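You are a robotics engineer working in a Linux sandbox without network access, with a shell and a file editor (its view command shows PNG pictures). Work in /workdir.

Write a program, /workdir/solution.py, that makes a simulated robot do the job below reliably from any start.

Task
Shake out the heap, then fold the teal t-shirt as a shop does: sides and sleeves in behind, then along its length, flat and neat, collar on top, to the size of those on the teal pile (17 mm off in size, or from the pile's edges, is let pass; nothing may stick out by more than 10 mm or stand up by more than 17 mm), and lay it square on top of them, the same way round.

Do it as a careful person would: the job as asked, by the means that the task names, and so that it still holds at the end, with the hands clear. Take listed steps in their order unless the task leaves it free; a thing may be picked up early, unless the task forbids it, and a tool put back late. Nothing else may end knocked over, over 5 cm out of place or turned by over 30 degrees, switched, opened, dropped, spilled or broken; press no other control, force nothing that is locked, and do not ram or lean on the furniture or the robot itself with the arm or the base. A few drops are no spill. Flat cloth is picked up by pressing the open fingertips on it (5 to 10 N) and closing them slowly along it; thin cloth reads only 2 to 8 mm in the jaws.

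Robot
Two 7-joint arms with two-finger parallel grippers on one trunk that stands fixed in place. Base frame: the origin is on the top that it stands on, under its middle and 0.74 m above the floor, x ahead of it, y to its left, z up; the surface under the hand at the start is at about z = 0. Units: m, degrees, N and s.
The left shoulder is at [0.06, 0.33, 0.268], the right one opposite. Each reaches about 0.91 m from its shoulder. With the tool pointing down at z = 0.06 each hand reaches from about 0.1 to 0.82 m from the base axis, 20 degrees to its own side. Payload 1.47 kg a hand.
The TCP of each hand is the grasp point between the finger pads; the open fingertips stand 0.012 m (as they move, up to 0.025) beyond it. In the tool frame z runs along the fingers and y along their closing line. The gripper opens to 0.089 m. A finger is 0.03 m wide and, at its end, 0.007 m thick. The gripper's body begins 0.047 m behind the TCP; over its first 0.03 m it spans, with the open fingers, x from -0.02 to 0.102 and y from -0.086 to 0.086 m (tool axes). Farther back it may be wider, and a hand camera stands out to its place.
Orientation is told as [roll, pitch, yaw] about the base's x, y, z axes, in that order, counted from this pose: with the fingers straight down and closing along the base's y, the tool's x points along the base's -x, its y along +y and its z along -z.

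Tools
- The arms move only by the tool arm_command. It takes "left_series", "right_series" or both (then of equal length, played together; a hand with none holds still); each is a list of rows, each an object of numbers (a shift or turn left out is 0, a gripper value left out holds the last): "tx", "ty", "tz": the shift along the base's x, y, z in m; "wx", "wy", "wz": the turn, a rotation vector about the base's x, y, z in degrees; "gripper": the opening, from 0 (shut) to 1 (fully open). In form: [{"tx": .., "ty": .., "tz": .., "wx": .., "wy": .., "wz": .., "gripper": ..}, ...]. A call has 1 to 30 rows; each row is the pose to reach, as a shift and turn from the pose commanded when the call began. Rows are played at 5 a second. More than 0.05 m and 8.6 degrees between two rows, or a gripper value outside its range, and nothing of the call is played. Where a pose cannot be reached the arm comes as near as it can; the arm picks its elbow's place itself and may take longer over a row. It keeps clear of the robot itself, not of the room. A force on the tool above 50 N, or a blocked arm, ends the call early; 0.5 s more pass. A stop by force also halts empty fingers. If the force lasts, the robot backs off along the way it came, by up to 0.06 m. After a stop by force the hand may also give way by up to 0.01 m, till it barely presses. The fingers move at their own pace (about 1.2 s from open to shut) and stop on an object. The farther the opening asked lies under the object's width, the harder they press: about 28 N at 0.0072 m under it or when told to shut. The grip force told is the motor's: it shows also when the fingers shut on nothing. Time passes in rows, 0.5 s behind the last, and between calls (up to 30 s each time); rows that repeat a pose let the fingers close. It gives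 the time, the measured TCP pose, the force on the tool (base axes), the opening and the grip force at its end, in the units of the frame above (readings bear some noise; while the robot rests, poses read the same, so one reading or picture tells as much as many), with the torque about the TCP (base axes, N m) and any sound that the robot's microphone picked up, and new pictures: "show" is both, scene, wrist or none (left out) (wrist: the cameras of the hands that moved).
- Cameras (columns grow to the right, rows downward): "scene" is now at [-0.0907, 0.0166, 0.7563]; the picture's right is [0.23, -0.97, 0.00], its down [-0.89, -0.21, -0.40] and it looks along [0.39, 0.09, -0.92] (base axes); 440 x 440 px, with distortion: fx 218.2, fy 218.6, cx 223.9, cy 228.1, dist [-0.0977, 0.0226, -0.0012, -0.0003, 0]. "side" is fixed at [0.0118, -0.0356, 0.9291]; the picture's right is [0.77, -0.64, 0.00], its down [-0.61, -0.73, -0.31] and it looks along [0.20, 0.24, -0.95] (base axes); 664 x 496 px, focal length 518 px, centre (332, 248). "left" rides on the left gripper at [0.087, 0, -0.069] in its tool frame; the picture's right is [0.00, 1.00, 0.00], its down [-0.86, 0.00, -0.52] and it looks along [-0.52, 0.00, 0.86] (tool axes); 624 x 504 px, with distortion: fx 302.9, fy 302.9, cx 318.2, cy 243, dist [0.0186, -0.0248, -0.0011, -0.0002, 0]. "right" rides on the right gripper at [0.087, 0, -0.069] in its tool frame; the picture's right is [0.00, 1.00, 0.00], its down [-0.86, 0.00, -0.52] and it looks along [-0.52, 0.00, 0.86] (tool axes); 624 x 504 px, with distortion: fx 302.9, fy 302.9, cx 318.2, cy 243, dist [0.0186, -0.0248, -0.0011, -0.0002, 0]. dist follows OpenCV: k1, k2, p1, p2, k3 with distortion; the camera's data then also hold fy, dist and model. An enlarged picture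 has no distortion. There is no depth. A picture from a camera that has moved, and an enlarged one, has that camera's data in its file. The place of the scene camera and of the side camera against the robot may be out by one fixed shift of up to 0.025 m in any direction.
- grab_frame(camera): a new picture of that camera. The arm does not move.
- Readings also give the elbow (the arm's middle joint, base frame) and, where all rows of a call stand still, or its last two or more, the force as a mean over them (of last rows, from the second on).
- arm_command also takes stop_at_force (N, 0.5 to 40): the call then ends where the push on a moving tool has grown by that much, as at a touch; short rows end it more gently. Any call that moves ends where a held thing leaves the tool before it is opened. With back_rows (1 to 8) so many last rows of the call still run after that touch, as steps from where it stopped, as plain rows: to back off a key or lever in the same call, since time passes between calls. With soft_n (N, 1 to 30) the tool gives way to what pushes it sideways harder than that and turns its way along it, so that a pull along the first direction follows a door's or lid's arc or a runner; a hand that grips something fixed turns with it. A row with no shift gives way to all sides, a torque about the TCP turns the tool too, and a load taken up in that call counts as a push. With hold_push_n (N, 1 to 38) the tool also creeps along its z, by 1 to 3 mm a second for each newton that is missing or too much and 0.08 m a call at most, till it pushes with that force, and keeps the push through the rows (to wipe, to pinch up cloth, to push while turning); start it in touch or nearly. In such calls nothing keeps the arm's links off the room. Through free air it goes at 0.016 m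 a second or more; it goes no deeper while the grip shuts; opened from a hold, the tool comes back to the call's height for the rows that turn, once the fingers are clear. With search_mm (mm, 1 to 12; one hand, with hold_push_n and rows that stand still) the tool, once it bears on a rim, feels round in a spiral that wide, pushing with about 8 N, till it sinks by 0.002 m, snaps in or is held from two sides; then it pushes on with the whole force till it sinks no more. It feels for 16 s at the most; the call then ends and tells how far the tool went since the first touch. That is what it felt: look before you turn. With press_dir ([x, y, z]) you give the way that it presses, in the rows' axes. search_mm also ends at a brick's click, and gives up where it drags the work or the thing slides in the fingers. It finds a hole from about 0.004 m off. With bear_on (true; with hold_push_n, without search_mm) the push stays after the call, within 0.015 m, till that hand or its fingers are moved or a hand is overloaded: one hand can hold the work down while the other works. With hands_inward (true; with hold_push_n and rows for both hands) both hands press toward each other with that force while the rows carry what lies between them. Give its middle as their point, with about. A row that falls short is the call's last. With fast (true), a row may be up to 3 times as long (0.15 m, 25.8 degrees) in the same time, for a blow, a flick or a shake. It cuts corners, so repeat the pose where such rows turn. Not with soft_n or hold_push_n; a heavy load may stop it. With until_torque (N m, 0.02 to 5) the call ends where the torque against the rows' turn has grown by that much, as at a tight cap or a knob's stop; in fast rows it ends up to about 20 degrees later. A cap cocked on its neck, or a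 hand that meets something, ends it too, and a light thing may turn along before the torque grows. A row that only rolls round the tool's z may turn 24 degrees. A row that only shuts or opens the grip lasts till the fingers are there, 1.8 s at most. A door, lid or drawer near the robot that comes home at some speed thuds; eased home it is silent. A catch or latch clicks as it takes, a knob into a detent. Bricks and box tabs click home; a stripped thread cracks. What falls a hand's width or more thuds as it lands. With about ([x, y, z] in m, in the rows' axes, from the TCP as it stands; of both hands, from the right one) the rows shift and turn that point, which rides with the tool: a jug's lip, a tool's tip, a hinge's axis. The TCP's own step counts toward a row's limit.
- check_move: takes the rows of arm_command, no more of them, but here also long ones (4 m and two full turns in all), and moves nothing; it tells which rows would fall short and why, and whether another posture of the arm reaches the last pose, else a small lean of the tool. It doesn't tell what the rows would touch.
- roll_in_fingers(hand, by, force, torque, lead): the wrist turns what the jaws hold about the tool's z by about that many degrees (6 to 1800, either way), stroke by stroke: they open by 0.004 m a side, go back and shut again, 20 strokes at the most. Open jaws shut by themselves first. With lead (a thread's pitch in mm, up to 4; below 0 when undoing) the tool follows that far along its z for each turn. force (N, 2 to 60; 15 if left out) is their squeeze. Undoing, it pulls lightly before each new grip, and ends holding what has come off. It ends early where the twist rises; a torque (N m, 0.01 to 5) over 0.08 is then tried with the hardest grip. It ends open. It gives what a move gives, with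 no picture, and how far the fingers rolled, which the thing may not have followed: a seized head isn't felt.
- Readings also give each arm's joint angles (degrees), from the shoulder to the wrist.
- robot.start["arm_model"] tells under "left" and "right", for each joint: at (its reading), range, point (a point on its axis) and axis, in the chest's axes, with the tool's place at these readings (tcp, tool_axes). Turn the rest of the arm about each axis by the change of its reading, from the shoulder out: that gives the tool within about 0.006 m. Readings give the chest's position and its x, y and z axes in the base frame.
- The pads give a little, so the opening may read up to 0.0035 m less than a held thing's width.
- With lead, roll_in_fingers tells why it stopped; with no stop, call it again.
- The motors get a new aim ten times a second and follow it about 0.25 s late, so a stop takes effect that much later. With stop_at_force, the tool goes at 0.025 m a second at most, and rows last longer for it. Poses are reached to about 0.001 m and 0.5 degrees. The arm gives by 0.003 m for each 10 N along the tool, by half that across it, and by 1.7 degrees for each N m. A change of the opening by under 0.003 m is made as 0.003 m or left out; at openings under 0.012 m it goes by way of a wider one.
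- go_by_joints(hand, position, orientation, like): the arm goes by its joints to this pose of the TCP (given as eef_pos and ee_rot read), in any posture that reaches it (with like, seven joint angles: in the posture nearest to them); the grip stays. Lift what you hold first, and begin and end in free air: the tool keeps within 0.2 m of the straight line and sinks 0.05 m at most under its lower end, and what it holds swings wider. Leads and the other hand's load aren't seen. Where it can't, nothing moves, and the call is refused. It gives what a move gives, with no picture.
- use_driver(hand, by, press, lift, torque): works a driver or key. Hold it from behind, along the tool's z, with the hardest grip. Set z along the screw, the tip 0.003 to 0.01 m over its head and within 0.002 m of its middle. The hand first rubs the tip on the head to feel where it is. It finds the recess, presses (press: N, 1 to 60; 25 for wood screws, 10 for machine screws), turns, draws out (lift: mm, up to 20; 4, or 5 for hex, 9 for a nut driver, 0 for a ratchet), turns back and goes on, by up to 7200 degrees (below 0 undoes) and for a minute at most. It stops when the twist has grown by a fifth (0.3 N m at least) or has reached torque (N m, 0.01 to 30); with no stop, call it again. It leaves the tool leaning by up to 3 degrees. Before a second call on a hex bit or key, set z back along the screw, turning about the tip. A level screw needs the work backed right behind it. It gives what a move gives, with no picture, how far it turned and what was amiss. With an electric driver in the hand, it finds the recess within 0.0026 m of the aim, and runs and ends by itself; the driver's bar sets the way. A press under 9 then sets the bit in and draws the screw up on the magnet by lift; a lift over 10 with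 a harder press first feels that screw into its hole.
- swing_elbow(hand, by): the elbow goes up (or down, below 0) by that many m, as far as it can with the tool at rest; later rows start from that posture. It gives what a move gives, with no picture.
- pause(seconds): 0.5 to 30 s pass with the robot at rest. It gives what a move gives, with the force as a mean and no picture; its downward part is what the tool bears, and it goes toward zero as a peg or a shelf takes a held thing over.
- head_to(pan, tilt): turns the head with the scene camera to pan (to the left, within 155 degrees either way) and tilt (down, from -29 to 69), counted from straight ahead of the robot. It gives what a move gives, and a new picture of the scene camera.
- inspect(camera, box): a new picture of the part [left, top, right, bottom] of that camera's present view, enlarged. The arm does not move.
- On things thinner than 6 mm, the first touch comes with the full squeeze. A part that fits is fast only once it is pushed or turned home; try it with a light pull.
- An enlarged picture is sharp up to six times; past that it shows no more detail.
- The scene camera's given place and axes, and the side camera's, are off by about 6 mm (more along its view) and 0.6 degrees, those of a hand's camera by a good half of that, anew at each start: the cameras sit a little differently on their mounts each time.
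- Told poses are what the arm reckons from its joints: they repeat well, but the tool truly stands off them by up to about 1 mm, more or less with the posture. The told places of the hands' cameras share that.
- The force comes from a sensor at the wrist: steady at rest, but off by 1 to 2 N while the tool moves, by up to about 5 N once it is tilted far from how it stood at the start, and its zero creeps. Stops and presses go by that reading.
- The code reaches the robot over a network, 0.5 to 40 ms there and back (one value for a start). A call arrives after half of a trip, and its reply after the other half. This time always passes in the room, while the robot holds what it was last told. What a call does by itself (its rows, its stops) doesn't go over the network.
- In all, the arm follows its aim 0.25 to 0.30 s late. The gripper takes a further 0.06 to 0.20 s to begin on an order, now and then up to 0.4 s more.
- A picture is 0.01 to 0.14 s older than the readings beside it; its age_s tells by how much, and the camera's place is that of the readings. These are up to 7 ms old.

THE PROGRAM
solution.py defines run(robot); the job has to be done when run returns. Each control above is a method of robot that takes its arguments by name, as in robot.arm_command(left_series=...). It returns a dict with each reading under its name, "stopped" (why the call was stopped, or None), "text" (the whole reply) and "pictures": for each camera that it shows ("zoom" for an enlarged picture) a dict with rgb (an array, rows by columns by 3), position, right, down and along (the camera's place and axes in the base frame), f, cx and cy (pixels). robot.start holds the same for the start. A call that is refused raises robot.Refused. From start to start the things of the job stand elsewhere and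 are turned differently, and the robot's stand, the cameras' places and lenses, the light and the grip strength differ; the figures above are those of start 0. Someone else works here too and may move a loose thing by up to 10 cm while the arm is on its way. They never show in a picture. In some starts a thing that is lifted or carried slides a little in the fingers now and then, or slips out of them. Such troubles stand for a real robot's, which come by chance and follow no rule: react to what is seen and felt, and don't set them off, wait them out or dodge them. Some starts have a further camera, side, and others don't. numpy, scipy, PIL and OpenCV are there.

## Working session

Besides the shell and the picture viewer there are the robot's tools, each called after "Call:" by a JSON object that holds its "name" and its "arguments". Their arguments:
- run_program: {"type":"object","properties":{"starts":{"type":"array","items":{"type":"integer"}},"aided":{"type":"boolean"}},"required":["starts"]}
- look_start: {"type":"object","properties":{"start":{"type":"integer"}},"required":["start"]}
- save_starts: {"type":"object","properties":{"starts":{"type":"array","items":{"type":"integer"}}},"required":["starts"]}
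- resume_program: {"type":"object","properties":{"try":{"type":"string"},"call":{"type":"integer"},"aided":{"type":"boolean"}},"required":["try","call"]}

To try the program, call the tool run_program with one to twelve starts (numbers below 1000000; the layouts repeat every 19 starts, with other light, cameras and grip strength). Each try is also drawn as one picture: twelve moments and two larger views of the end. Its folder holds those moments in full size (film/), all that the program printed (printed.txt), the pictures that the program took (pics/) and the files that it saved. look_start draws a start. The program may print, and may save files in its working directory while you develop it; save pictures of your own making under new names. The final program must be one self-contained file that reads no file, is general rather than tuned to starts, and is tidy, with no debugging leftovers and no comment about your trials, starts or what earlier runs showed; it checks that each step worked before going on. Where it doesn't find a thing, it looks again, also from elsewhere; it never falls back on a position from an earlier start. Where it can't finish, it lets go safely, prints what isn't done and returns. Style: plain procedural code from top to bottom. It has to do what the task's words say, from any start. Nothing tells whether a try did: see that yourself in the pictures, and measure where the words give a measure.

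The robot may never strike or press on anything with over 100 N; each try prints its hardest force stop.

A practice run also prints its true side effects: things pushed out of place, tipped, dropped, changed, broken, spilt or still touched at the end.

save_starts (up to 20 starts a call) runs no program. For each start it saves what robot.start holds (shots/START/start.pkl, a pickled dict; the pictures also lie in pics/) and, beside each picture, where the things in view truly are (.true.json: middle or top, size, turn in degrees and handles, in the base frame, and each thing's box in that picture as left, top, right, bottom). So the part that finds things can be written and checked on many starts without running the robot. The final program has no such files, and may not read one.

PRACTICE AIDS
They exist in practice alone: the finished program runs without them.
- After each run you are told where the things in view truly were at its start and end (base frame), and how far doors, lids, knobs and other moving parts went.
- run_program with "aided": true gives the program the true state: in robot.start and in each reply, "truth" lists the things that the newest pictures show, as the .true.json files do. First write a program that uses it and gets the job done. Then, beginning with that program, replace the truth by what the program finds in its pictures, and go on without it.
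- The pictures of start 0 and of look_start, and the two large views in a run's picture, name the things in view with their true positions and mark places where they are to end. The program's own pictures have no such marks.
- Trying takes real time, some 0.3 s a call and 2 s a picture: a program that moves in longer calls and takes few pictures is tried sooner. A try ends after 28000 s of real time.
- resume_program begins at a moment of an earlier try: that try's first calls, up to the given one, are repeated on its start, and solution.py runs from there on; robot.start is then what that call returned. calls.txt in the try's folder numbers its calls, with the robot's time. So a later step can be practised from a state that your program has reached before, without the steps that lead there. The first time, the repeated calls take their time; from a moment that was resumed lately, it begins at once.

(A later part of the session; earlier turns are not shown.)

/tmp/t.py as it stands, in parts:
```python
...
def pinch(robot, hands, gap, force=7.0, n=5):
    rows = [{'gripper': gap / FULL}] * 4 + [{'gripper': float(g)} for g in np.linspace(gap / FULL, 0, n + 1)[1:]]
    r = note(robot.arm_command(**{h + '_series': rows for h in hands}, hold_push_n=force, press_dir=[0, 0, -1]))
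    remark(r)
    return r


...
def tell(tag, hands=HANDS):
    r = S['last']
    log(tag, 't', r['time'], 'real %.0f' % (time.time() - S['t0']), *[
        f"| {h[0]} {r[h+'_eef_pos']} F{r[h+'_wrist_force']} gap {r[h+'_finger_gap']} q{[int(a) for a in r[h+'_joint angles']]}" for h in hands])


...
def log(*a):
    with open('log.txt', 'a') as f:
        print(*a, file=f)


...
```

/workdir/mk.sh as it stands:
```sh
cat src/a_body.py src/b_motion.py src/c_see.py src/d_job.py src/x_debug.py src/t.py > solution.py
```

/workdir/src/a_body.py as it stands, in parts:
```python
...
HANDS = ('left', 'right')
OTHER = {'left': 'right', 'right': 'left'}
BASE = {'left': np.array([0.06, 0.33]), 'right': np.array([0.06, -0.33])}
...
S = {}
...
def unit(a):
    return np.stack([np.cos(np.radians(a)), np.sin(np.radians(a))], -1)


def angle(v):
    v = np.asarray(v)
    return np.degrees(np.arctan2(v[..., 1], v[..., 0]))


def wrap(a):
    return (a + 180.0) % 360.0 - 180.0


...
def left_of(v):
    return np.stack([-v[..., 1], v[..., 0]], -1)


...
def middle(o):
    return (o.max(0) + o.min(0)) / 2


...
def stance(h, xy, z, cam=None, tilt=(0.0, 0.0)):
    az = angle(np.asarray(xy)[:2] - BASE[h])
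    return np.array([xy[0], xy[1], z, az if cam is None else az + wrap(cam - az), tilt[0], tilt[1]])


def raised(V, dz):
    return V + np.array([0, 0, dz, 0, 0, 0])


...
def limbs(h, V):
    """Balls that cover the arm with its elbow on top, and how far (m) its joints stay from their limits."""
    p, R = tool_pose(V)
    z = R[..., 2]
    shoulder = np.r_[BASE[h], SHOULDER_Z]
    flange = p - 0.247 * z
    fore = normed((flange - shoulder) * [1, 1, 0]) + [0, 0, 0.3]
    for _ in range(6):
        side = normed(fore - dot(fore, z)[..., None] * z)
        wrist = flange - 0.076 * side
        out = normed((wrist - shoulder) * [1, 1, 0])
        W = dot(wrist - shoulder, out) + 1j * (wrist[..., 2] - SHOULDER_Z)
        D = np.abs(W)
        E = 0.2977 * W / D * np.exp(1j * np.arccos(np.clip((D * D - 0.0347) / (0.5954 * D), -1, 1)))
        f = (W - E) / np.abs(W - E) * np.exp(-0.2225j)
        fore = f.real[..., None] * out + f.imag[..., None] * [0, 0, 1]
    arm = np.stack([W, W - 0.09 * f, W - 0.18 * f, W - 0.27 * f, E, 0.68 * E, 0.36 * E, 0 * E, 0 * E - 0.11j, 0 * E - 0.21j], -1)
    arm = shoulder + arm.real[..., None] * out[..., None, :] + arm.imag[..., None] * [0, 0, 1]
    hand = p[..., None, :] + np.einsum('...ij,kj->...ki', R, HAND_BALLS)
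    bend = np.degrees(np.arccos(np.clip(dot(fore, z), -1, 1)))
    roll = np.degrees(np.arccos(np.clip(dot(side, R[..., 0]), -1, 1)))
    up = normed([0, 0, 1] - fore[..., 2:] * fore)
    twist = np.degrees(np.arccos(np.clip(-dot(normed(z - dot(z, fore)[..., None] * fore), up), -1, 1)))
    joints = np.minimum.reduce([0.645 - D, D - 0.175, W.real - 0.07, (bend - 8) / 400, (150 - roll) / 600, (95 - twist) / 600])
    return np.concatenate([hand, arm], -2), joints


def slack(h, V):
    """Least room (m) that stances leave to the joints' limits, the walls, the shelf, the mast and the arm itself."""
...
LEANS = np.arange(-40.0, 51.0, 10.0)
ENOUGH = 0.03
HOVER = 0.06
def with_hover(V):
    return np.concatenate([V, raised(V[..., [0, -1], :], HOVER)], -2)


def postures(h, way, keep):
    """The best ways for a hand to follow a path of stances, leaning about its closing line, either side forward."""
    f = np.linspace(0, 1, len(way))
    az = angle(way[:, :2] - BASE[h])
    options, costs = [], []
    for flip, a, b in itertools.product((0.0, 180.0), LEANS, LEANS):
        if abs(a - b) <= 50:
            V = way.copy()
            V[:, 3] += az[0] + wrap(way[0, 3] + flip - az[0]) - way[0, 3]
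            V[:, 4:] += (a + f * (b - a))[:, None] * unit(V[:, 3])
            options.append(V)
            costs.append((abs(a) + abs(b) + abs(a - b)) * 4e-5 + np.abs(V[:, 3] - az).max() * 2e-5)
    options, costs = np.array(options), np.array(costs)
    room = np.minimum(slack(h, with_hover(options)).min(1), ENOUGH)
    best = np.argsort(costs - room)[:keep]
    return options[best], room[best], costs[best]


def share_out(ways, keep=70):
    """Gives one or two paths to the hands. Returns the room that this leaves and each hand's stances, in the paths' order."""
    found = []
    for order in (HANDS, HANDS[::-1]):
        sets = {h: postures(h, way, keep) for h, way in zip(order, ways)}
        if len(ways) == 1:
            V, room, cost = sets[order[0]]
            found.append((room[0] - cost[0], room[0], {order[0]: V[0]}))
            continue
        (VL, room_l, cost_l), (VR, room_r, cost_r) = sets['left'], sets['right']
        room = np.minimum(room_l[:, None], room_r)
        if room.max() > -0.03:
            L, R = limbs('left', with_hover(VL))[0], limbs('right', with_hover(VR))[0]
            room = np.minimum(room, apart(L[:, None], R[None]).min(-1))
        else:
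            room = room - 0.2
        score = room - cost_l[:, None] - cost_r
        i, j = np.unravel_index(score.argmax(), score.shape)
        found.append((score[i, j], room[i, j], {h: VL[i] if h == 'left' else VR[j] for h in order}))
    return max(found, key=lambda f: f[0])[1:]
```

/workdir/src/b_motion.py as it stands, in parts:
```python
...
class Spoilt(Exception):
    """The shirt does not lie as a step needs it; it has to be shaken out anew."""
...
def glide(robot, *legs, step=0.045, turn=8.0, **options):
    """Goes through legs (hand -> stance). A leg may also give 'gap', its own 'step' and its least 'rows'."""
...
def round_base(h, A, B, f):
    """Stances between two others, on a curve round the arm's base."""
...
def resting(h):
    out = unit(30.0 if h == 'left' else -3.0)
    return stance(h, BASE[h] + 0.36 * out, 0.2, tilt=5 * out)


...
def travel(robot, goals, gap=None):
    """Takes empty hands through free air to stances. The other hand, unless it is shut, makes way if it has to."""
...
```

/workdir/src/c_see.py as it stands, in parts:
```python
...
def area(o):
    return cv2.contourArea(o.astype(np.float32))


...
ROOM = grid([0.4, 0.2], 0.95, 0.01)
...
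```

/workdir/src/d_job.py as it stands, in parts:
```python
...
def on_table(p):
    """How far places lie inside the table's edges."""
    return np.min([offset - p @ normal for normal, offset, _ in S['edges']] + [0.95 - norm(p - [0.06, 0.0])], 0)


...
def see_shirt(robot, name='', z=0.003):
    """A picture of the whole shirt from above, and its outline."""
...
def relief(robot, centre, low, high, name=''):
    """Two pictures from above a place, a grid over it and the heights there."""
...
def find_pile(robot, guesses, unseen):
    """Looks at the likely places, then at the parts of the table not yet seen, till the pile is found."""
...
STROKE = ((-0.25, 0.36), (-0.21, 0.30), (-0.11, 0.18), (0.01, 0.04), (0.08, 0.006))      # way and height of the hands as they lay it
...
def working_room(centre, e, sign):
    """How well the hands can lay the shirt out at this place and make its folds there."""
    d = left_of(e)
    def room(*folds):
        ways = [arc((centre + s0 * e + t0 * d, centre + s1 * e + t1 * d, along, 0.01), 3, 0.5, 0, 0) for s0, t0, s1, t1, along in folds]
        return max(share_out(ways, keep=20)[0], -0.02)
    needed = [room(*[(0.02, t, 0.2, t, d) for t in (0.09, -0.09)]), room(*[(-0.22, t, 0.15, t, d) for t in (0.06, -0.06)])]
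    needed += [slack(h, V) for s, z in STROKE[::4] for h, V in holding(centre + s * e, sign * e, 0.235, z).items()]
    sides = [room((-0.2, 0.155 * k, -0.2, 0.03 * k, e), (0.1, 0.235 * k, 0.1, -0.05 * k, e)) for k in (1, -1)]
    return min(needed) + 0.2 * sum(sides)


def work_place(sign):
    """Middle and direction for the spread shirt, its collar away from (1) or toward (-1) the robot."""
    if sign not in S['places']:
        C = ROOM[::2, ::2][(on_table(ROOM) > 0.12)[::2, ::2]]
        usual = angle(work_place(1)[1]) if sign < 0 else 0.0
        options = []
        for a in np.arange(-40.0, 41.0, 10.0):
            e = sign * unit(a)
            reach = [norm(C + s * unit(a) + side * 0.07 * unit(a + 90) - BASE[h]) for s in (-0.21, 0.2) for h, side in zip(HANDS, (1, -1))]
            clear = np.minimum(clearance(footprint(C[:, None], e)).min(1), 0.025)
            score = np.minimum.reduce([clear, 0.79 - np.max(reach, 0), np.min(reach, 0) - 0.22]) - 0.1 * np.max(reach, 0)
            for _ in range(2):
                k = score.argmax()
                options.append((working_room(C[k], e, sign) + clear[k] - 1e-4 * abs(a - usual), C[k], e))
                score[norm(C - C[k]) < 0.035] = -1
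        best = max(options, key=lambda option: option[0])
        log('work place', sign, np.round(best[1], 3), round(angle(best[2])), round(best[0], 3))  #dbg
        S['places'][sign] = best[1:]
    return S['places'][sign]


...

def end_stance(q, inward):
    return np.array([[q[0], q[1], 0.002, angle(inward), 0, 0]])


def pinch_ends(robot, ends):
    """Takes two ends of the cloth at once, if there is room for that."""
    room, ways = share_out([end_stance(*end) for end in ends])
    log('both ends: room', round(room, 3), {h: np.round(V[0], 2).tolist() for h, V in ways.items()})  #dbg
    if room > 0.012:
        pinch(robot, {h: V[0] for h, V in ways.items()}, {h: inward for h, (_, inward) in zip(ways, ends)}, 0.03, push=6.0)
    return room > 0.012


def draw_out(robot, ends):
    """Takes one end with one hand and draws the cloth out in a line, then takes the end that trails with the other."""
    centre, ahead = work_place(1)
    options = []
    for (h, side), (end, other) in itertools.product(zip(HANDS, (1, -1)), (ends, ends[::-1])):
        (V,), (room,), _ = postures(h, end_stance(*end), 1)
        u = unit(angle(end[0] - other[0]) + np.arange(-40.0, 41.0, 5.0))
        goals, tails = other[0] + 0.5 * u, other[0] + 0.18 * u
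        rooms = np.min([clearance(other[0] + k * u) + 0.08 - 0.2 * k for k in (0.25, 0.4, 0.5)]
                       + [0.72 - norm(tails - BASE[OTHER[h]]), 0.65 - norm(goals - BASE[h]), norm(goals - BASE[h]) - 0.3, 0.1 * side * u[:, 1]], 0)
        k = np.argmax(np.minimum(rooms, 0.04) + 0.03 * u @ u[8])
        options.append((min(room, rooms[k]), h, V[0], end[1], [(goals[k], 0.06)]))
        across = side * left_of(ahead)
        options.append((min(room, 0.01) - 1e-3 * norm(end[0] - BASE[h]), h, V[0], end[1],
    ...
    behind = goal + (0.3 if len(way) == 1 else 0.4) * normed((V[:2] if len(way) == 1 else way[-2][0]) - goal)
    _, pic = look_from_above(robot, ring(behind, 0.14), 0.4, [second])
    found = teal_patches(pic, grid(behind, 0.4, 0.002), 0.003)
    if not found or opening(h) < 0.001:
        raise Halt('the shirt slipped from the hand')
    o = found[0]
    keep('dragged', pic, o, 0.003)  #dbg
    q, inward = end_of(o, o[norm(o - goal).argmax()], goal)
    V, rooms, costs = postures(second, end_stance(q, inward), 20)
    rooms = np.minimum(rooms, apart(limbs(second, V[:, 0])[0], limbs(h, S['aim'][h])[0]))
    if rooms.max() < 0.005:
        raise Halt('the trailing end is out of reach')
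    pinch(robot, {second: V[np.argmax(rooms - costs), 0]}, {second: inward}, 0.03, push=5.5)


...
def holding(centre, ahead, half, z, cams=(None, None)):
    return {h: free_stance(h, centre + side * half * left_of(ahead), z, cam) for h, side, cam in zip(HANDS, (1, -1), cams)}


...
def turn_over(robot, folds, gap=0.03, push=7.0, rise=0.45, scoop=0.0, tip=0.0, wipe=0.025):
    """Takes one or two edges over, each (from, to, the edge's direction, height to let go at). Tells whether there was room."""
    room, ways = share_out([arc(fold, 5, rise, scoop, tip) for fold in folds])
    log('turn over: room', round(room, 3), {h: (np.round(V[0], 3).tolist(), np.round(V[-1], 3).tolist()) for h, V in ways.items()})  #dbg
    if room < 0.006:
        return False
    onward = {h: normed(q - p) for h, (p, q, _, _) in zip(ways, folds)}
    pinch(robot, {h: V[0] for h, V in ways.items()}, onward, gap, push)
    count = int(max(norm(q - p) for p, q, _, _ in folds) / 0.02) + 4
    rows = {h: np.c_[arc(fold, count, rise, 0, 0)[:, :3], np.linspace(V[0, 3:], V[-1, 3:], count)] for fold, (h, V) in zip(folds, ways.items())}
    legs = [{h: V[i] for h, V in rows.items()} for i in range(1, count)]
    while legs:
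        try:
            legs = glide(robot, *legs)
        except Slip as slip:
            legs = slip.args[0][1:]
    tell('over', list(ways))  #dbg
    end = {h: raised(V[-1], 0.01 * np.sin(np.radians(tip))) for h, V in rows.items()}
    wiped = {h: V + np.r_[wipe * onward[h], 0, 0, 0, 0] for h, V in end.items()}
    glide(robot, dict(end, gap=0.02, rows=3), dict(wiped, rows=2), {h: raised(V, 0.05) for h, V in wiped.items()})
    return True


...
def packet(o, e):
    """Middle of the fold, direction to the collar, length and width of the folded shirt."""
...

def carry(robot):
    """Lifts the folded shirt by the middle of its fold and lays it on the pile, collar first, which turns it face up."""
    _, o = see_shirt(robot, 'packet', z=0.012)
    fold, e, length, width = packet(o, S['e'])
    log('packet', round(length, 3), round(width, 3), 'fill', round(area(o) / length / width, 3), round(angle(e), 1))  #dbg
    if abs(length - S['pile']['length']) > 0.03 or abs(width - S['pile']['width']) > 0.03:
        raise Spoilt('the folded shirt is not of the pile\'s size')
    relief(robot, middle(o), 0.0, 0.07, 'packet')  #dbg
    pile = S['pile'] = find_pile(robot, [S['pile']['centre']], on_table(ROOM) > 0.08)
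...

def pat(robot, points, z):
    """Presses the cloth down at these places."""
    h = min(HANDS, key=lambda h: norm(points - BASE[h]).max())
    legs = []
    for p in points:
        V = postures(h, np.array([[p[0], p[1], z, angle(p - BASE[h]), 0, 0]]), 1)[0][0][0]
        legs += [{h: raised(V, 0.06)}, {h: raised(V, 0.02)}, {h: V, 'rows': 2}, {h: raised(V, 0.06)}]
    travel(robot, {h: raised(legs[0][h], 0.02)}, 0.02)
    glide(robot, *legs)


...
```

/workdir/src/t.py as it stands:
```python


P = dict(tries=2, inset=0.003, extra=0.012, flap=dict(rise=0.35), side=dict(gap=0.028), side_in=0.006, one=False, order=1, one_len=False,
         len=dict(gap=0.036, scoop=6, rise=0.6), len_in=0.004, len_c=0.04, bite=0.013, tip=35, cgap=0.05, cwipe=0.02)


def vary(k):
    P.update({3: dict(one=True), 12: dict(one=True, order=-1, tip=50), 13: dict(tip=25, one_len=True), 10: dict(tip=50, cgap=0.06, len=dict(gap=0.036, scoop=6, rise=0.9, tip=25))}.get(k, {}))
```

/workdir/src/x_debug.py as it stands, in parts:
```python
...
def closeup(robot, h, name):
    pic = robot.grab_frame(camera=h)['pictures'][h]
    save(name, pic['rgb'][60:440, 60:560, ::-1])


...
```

```bash
cd /workdir && python3 - <<'E'
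p='src/d_job.py'
s=open(p).read()
a=s.index("def carry(robot):"); b=s.index("def pat(")
s=s[:a]+'''LIFT = np.array([(0, 0), (0.06, 0.2), (0.35, 0.62), (0.65, 0.98), (0.65, 1.25)])      # way and height, in lengths of the folded shirt
LAY = np.array([(1.02, 1.25), (1, 1), (0.8, 0.8), (0.62, 0.6), (0.45, 0.42), (0.3, 0.27), (0.15, 0.12), (0, 0)])


def carrying_way(fold, e, length):
    """The room, the hand and its stances for taking the folded shirt from its fold to the pile."""
    pile = S['pile']
    up = pile['up']
    goal = pile['centre'] - (length / 2 - P['bite']) * up
    options = []
    for h, side in itertools.product(HANDS, (1, -1)):
        lift = stance(h, fold + 0.002 * e, 0.001, angle(side * left_of(e))) + np.c_[LIFT[:, :1] * length * e, LIFT[:, 1] * length, np.zeros((len(LIFT), 3))]
        end = stance(h, goal, pile['top'] + 0.01, angle(-side * left_of(up)))
        tipping = np.clip(1.15 - 1.3 * LAY[:, :1], 0, 1) * P['tip'] * up
        for lean in (0, 5, -5, 10, -10, 15, -15, 20, -20):
            leaning = np.clip(2.0 - 2.5 * LAY[:, :1], 0, 1) * lean * left_of(up)
            lay = end + np.c_[LAY[:, :1] * (length - 0.01) * up, LAY[:, 1] * (length - 0.015), np.zeros(len(LAY)), tipping + leaning]
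            way = np.vstack([lift, round_base(h, lift[-1], lay[0], np.linspace(0, 1, 9)[1:-1]), lay])
            options.append((min(slack(h, way).min(), 0.015) - 1e-4 * abs(lean) - 1e-5 * abs(end[3] - lift[0, 3]), h, way))
    return max(options, key=lambda option: option[0])


def carry(robot):
    """Lifts the folded shirt by the middle of its fold and lays it on the pile, collar first, which turns it face up."""
    _, o = see_shirt(robot, 'packet', z=0.012)
    fold, e, length, width = packet(o, S['e'])
    log('packet', round(length, 3), round(width, 3), 'fill', round(area(o) / length / width, 3), round(angle(e), 1))  #dbg
    if abs(length - S['pile']['length']) > 0.03 or abs(width - S['pile']['width']) > 0.03:
        raise Spoilt('the folded shirt is not of the pile\\'s size')
    relief(robot, middle(o), 0.0, 0.07, 'packet')  #dbg
    S['pile'] = find_pile(robot, [S['pile']['centre']], on_table(ROOM) > 0.08)
    up = S['pile']['up']
    room, h, way = carrying_way(fold, e, length)
    log('carry', h, round(room, 3), np.round(way[0], 3).tolist(), np.round(way[-1], 3).tolist())  #dbg
    travel(robot, {h: raised(way[0], HOVER), OTHER[h]: resting(OTHER[h])}, P['cgap'])
    pinch(robot, {h: way[0]}, {h: e}, P['cgap'], push=6.5, least=0.003)
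    glide(robot, *[{h: V} for V in way[1:-len(LAY)]], step=0.035, turn=7.0)
    glide(robot, *[{h: V} for V in way[-len(LAY):]], step=0.03)
    tell('down', [h])  #dbg
    closeup(robot, h, 'down')  #dbg
    end = raised(way[-1], 0.015 * np.sin(np.radians(P['tip'])))
    clear = end + np.r_[-P['cwipe'] * up, 0.004, 0, 0, 0]
    glide(robot, {h: end, 'gap': 0.03, 'rows': 4}, {h: clear, 'rows': 3}, {h: clear + np.r_[-0.005 * up, 0.07, 0, 0, 0]})
    S['packet'] = length, width


'''+s[b:]
s=s.replace('''    needed += [slack(h, V) for s, z in STROKE[::4] for h, V in holding(centre + s * e, sign * e, 0.235, z).items()]
''','''    needed += [slack(h, V) for s, z in STROKE[::2] for h, V in holding(centre + s * e, sign * e, 0.235, z, [angle(d)] * 2).items()]
    needed += [carrying_way(centre - 0.01 * e, e, 0.22)[0]]
''').replace("[angle(d)] * 2).items()]",").items()]").replace("0.235, z, ).items()","0.235, z).items()")
s=s.replace("    return min(needed) + 0.2 * sum(sides)","    log('   place', np.round(centre, 2), round(angle(e)), np.round(needed, 3), np.round(sides, 3)) if P.get('v') else 0  #dbg\n    return min(needed) + 0.1 * (sum(sides) + sum(needed[:2]))")
s=s.replace("- 1e-4 * abs(a - usual)","- 3e-4 * abs(a - usual)")
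s=s.replace("if room < 0.006:\n        return False","if room < 0.002:\n        return False")
s=s.replace('''    room, ways = share_out([end_stance(*end) for end in ends])
''','''    room, ways = share_out([end_stance(*end) for end in ends], spins=SPINS)
''')
s=s.replace("postures(h, end_stance(*end), 1)","postures(h, end_stance(*end), 1, SPINS)").replace("postures(second, end_stance(q, inward), 20)","postures(second, end_stance(q, inward), 40, SPINS)")
s=s.replace("def end_stance(","SPINS = (0.0, 30.0, -30.0, 60.0, -60.0)\n\n\ndef end_stance(")
open(p,'w').write(s)

p='src/a_body.py'
s=open(p).read()
a=s.index("def postures("); b=s.index("    found = []\n    for order")
s=s[:a]+'''def postures(h, way, keep, spins=(0.0,)):
    """The best ways for a hand to follow a path of stances, leaning about its closing line, either side forward, turned by one of the spins."""
    az = angle(way[:, :2] - BASE[h])
    spin, flip, a, b = np.array([c for c in itertools.product(spins, (0.0, 180.0), LEANS, LEANS) if abs(c[2] - c[3]) <= 50 * (len(way) > 1)]).T
    V = np.tile(way, (len(spin), 1, 1))
    V[..., 3] += (az[0] + wrap(way[0, 3] + spin + flip - az[0]) - way[0, 3])[:, None]
    V[..., 4:] += np.linspace(a, b, len(way)).T[..., None] * unit(V[..., 3])
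    costs = (np.abs(a) + np.abs(b) + np.abs(a - b) + 2 * np.abs(spin)) * 4e-5 + np.abs(V[..., 3] - az).max(1) * 2e-5
    room = np.minimum(slack(h, with_hover(V)).min(1), ENOUGH)
    best = np.argsort(costs - room)[:keep]
    return V[best], room[best], costs[best]


def share_out(ways, keep=70, spins=(0.0,)):
    """Gives one or two paths to the hands. Returns the room that this leaves and each hand's stances, in the paths' order."""
'''+s[b:]
s=s.replace("postures(h, way, keep) for h, way","postures(h, way, keep, spins) for h, way")
s=s.replace("(150 - roll) / 600","(160 - roll) / 800")
open(p,'w').write(s)
E
sed -i 's/^P = dict(tries=2,/P = dict(v=1, tries=2,/' src/t.py; sh mk.sh; for a in "12 -1" "1 -1" ; do echo "#### $a"; python3 dev/fake.py $a | cut -c1-200 | grep -v "press\|^pinched\|^over\|^laid\|^pile\|^relief\|^side\|^turn"; done; sed -i 's/v=1, //' src/t.py; sh mk.sh
```

```text
#### 12 -1
shirt [array([0.19, 0.08]), array([0.22, 0.64])] [np.False_, np.False_] 24 [0.355 0.805]
== spread 11.1
both ends: room -0.028 {'right': [0.07, -0.01, 0.0, 38.11, -31.47, -24.68], 'left': [0.24, 0.13, 0.0, 38.58, -7.82, -6.24]}
   place [0.41 0.17] -40 [ 0.03   0.018  0.101 -0.009  0.126  0.047  0.018  0.043  0.012] [-0.02  0.03]
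   place [0.41 0.13] -40 [ 0.03   0.023  0.101 -0.011  0.126  0.027  0.019  0.04   0.012] [-0.017  0.03 ]
   place [ 0.41 -0.05] -30 [ 0.023 -0.02   0.11  -0.002  0.126  0.027  0.032  0.036  0.006] [0.03 0.03]
   place [ 0.39 -0.09] -30 [ 0.021 -0.02   0.102 -0.024  0.126  0.01   0.055  0.031 -0.006] [0.03 0.03]
   place [0.41 0.01] -20 [ 0.03  -0.02   0.05   0.002  0.13   0.025  0.06   0.041  0.012] [0.03 0.03]
   place [ 0.39 -0.05] -20 [ 0.03  -0.02   0.044 -0.002  0.131  0.025  0.071  0.038  0.012] [0.03 0.03]
   place [0.41 0.03] -10 [ 0.03  -0.02   0.027  0.005  0.104  0.03   0.061  0.048  0.012] [0.03 0.03]
   place [ 0.39 -0.01] -10 [ 0.03  -0.02   0.028  0.006  0.097  0.03   0.059  0.043  0.012] [0.03 0.03]
   place [ 0.41 -0.01] 0 [ 0.03  -0.02   0.025  0.02   0.086  0.027  0.054  0.054  0.012] [0.03 0.03]
   place [0.39 0.03] 0 [ 0.03  -0.02   0.03   0.009  0.064  0.026  0.05   0.052  0.012] [0.03 0.03]
   place [ 0.41 -0.03] 10 [ 0.03  -0.02   0.037  0.026  0.077  0.038  0.048  0.061  0.012] [0.03 0.03]
   place [0.39 0.01] 10 [ 0.03  -0.02   0.026  0.027  0.053  0.026  0.043  0.059  0.012] [0.03 0.03]
   place [ 0.41 -0.01] 20 [ 0.03  -0.02   0.05   0.02   0.064  0.045  0.041  0.06   0.012] [0.03 0.03]
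   place [0.39 0.05] 20 [ 0.03  -0.02   0.026  0.005  0.029  0.03   0.038  0.071  0.012] [0.03 0.03]
   place [0.41 0.05] 30 [0.023 0.01  0.027 0.023 0.041 0.047 0.036 0.032 0.012] [0.03 0.03]
   place [0.39 0.09] 30 [ 0.021 -0.02   0.028  0.003  0.029  0.047  0.031  0.055  0.012] [0.03 0.03]
   place [0.39 0.13] 40 [-0.02  -0.008  0.012  0.014  0.029  0.048  0.026  0.033  0.013] [0.03 0.03]
   place [ 0.41 -0.11] 40 [ 0.03   0.014 -0.008 -0.022  0.071  0.039  0.038  0.019  0.013] [ 0.03  -0.001]
work place 1 [0.41 0.05] 30 0.035
draw left [0.465 0.303] 0.03 1
stretch 0.235 2.8
   place [ 0.37 -0.01] 140 [ 0.03  -0.019  0.014  0.028  0.025  0.026  0.049  0.029  0.014] [0.03 0.03]
   place [ 0.35 -0.05] 140 [ 0.014 -0.008  0.025  0.019  0.047  0.034  0.048  0.034  0.014] [0.03 0.03]
   place [ 0.37 -0.03] 150 [ 0.023 -0.019  0.018  0.025  0.046  0.042  0.043  0.028  0.014] [0.03 0.03]
   place [ 0.37 -0.07] 150 [0.011 0.023 0.018 0.01  0.049 0.059 0.046 0.03  0.014] [0.025 0.03 ]
   place [ 0.37 -0.07] 160 [ 0.004 -0.014  0.028  0.025  0.076  0.054  0.04   0.032  0.014] [0.03 0.03]
   place [ 0.37 -0.01] 160 [-0.019 -0.02   0.028  0.025  0.073  0.047  0.038  0.033  0.014] [0.03 0.03]
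   place [0.39 0.01] 170 [-0.02  -0.02   0.027  0.025  0.086  0.047  0.036  0.027  0.014] [0.03 0.03]
   place [ 0.37 -0.03] 170 [-0.02  -0.02   0.027  0.025  0.108  0.047  0.036  0.031  0.014] [0.03 0.03]
   place [ 0.37 -0.01] -180 [-0.02  -0.02   0.026  0.026  0.126  0.047  0.029  0.029  0.008] [0.03 0.03]
   place [0.37 0.03] -180 [-0.02  -0.02   0.026  0.026  0.126  0.048  0.033  0.031  0.012] [0.03 0.03]
   place [ 0.39 -0.01] -170 [-0.02  -0.02   0.028  0.027  0.126  0.054  0.027  0.036 -0.003] [0.03 0.03]
   place [0.37 0.03] -170 [-0.02  -0.02   0.027  0.025  0.126  0.053  0.031  0.036 -0.002] [0.03 0.03]
   place [0.37 0.07] -160 [-0.012 -0.014  0.025  0.028  0.13   0.065  0.032  0.04  -0.012] [0.03 0.03]
   place [0.37 0.01] -160 [-0.019 -0.02   0.025  0.028  0.13   0.06   0.033  0.038 -0.017] [0.03 0.03]
   place [0.37 0.03] -150 [ 0.023 -0.019  0.032  0.018  0.107  0.046  0.028  0.043 -0.017] [0.03 0.03]
   place [0.37 0.07] -150 [ 0.016  0.023  0.032  0.018  0.105  0.049  0.03   0.046 -0.017] [0.03  0.025]
   place [0.37 0.01] -140 [ 0.03  -0.019  0.067  0.014  0.08   0.025  0.029  0.049 -0.017] [0.03 0.03]
   place [0.35 0.05] -140 [ 0.024 -0.008  0.083  0.025  0.061  0.047  0.034  0.048 -0.017] [0.03 0.03]
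work place -1 [ 0.37 -0.07] 150 0.026
      ROOM [-0.001  0.026  0.252] 45.30000000000001 ['work', 'spread', 'lay', 'shake_and_lay', 'glide']
== open_collar 52.1
first 150 width 0.322 lengths [0.331 0.331] [0.411 0.41 ] dark [0.063, 0.065] text 0 area 0.1172
      ROOM [ 0.015 -0.005  0.02 ] 62.40000000000002 ['work', 'open_collar', 'turn', 'turn_over', 'glide']
== fold_sides 64.3
      ROOM [ 0.021 -0.005  0.02 ] 64.30000000000003 ['see_shirt', 'look', 'look_from_above', 'travel', 'glide']
open 150 width 0.322 lengths [0.408 0.409] 0.431 sleeves [0.25  0.248] area 0.1453
== fold_length 106.5
strip widths [0.181 0.181 0.181 0.181 0.181] length 0.431
== carry 117.2
packet 0.245 0.181 fill 0.939 150.0
carry left 0.014 [0.408, -0.091, 0.001, 60.0, 0.0, 0.0] [0.026, 0.528, 0.046, 91.156, 35.195, -9.292]
down t 149.1 | l [0.017, 0.518, 0.072] F0.0 gap 0.005 q[54, -47, -31, 131, -22, 90, -148]
== neaten 151.4
end t 174.7 | l [0.377, 0.513, 0.225] F0.0 gap 0.089 q[54, -47, -31, 131, -22, 90, -148] | r [0.425, -0.349, 0.225] F0.0 gap 0.089 q[7, 14, 30, 90, -7, 77, -141]
 calls 72 cpu 11.014320845
#### 1 -1
shirt [array([ 0.29, -0.02]), array([0.51, 0.27])] [np.True_, np.False_] 0 
== spread 12.9
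both ends: room 0.03 {'right': [0.38, 0.32, 0.0, 9.38, 19.73, 3.26], 'left': [0.58, 0.25, 0.0, -20.2, 0.0, 0.0]}
   place [0.53 0.31] -40 [0.03  0.016 0.025 0.033 0.105 0.094 0.03  0.076 0.015] [-0.02 -0.02]
   place [0.51 0.27] -40 [0.029 0.03  0.029 0.028 0.092 0.085 0.055 0.07  0.015] [-0.02  -0.005]
   place [0.49 0.29] -30 [0.03  0.03  0.025 0.033 0.067 0.076 0.076 0.075 0.015] [-0.02  -0.003]
   place [0.47 0.35] -30 [0.03  0.007 0.025 0.025 0.063 0.081 0.076 0.076 0.015] [-0.02 -0.02]
   place [0.47 0.27] -20 [0.03  0.023 0.026 0.028 0.051 0.061 0.076 0.075 0.015] [-0.02  0.03]
   place [0.45 0.31] -20 [0.03  0.015 0.025 0.026 0.049 0.068 0.076 0.076 0.015] [-0.02   0.012]
   place [0.17 0.03] -10 [-0.02  -0.02   0.027  0.027 -0.026  0.005  0.028  0.031  0.015] [-0.003 -0.02 ]
   place [-0.07  0.01] -10 [-0.02  -0.02   0.001 -0.054  0.052  0.002  0.007  0.034 -0.083] [-0.02 -0.02]
   place [ 0.15 -0.01] 0 [-0.02  -0.02   0.02   0.017  0.025  0.006  0.034  0.034 -0.012] [-0.02 -0.02]
   place [0.17 0.03] 0 [-0.02  -0.02   0.023  0.017 -0.004 -0.003  0.025  0.031  0.012] [-0.02 -0.02]
   place [ 0.17 -0.01] 10 [-0.02  -0.02   0.027  0.014  0.031 -0.061  0.029  0.027  0.009] [-0.02 -0.02]
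   place [ 0.15 -0.05] 10 [-0.02  -0.02   0.027 -0.003  0.016 -0.059  0.03   0.032  0.011] [-0.02  -0.002]
   place [0.15 0.03] 20 [ 0.006 -0.02   0.027  0.027  0.03  -0.019  0.029  0.036 -0.009] [-0.02  -0.016]
   place [ 0.17 -0.01] 20 [ 0.023 -0.02   0.027  0.014  0.027 -0.037  0.032  0.036  0.013] [-0.02  -0.011]
   place [0.17 0.03] 30 [ 0.01  -0.02   0.027  0.022  0.037  0.029  0.014  0.041  0.013] [-0.02  -0.004]
   place [ 0.11 -0.01] 30 [-0.009 -0.02   0.028 -0.005  0.04  -0.052  0.017  0.033 -0.032] [-0.019 -0.017]
   place [-0.05 -0.05] 40 [-0.02  -0.02   0.029 -0.026  0.048 -0.013  0.025  0.026 -0.079] [-0.02 -0.02]
   place [ 0.05 -0.01] 40 [-0.02  -0.02   0.026 -0.008  0.04  -0.059  0.03   0.028 -0.076] [-0.008 -0.016]
work place 1 [0.47 0.27] -20 0.039
      ROOM [ 0.026  0.028 -0.007] 22.9 ['work', 'spread', 'lay', 'shake_and_lay', 'glide']
stretch 0.239 2.8
   place [0.41 0.29] 140 [-0.014  0.015  0.031  0.029  0.1    0.06   0.062  0.054  0.006] [ 0.03 -0.02]
   place [0.47 0.29] 140 [0.029 0.014 0.026 0.063 0.043 0.07  0.075 0.074 0.013] [ 0.009 -0.02 ]
   place [0.39 0.33] 150 [-0.02   0.01   0.032  0.054  0.102  0.071  0.056  0.055 -0.004] [ 0.011 -0.02 ]
   place [0.45 0.33] 150 [0.012 0.03  0.029 0.028 0.07  0.093 0.067 0.075 0.013] [-0.019 -0.02 ]
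   place [0.41 0.37] 160 [-0.017  0.027  0.026  0.027  0.103  0.111  0.057  0.076  0.004] [-0.02 -0.02]
   place [0.33 0.43] 160 [-0.02  -0.02   0.025  0.033  0.07   0.108  0.055  0.029 -0.001] [-0.02 -0.02]
   place [-0.11  0.07] 170 [-0.008 -0.02   0.025  0.024 -0.013  0.035  0.001  0.024 -0.086] [-0.019 -0.014]
   place [ 0.15 -0.01] 170 [-0.02  -0.02   0.025  0.011  0.027  0.027  0.029  0.009 -0.065] [-0.02 -0.02]
   place [-0.09  0.01] -180 [ 0.008 -0.011  0.026  0.017  0.019  0.02   0.029  0.013 -0.076] [0.003 0.019]
   place [-0.11  0.05] -180 [-0.014 -0.02   0.027  0.016  0.004  0.021  0.003  0.026 -0.071] [-0.006 -0.009]
   place [0.15 0.03] -170 [-0.02  -0.02   0.028  0.029  0.033  0.031  0.013  0.028 -0.071] [-0.005 -0.02 ]
   place [-0.11  0.03] -170 [-0.014 -0.02   0.028  0.006  0.026 -0.007  0.009  0.031 -0.07 ] [ 0.004 -0.016]
   place [ 0.15 -0.01] -160 [-0.02  -0.02   0.025  0.03   0.025  0.028  0.013  0.031 -0.032] [-0.02 -0.02]
   place [-0.11 -0.01] -160 [-0.002 -0.02   0.027  0.004  0.028  0.011  0.035  0.022 -0.073] [-0.02 -0.01]
   place [0.33 0.05] -150 [-0.018 -0.02   0.025  0.027  0.027  0.085  0.026  0.04   0.014] [0.03  0.011]
   place [ 0.11 -0.01] -150 [-0.02  -0.02   0.027  0.026  0.013  0.034  0.027  0.026 -0.039] [-0.02 -0.02]
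   place [0.33 0.09] -140 [ 0.004 -0.008  0.028  0.026  0.03   0.096  0.027  0.048  0.014] [ 0.03  -0.001]
   place [0.29 0.03] -140 [-0.009  0.004  0.027  0.025  0.029  0.081  0.002  0.039  0.014] [0.03  0.009]
work place -1 [0.47 0.29] 140 0.036
== open_collar 39.0
first 140 width 0.32 lengths [0.331 0.331] [0.412 0.411] dark [0.066, 0.066] text 0 area 0.1169
== fold_sides 52.8
open 140 width 0.322 lengths [0.41  0.409] 0.432 sleeves [0.25  0.248] area 0.146
      ROOM [ 0.046 -0.015  0.089] 67.70000000000002 ['fold_sides', 'fold_side', 'turn', 'turn_over', 'glide']
      ROOM [ 0.029 -0.015  0.09 ] 69.60000000000002 ['see_shirt', 'look', 'look_from_above', 'travel', 'glide']
== fold_length 93.6
strip widths [0.182 0.182 0.182 0.182 0.182] length 0.431
== carry 104.9
packet 0.244 0.182 fill 0.943 140.0
carry left 0.013 [0.504, 0.263, 0.001, 50.0, 0.0, 0.0] [0.363, -0.058, 0.046, -114.857, -31.758, 14.712]
down t 133.8 | l [0.37, -0.061, 0.07] F0.0 gap 0.005 q[-48, -41, 27, 131, 17, 86, 151]
== neaten 136.1
end t 169.8 | l [0.377, 0.513, 0.225] F0.0 gap 0.089 q[-48, -41, 27, 131, 17, 86, 151] | r [0.425, -0.349, 0.225] F0.0 gap 0.089 q[46, 5, 3, 98, 0, 76, -130]
 calls 73 cpu 11.097513943000001
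```

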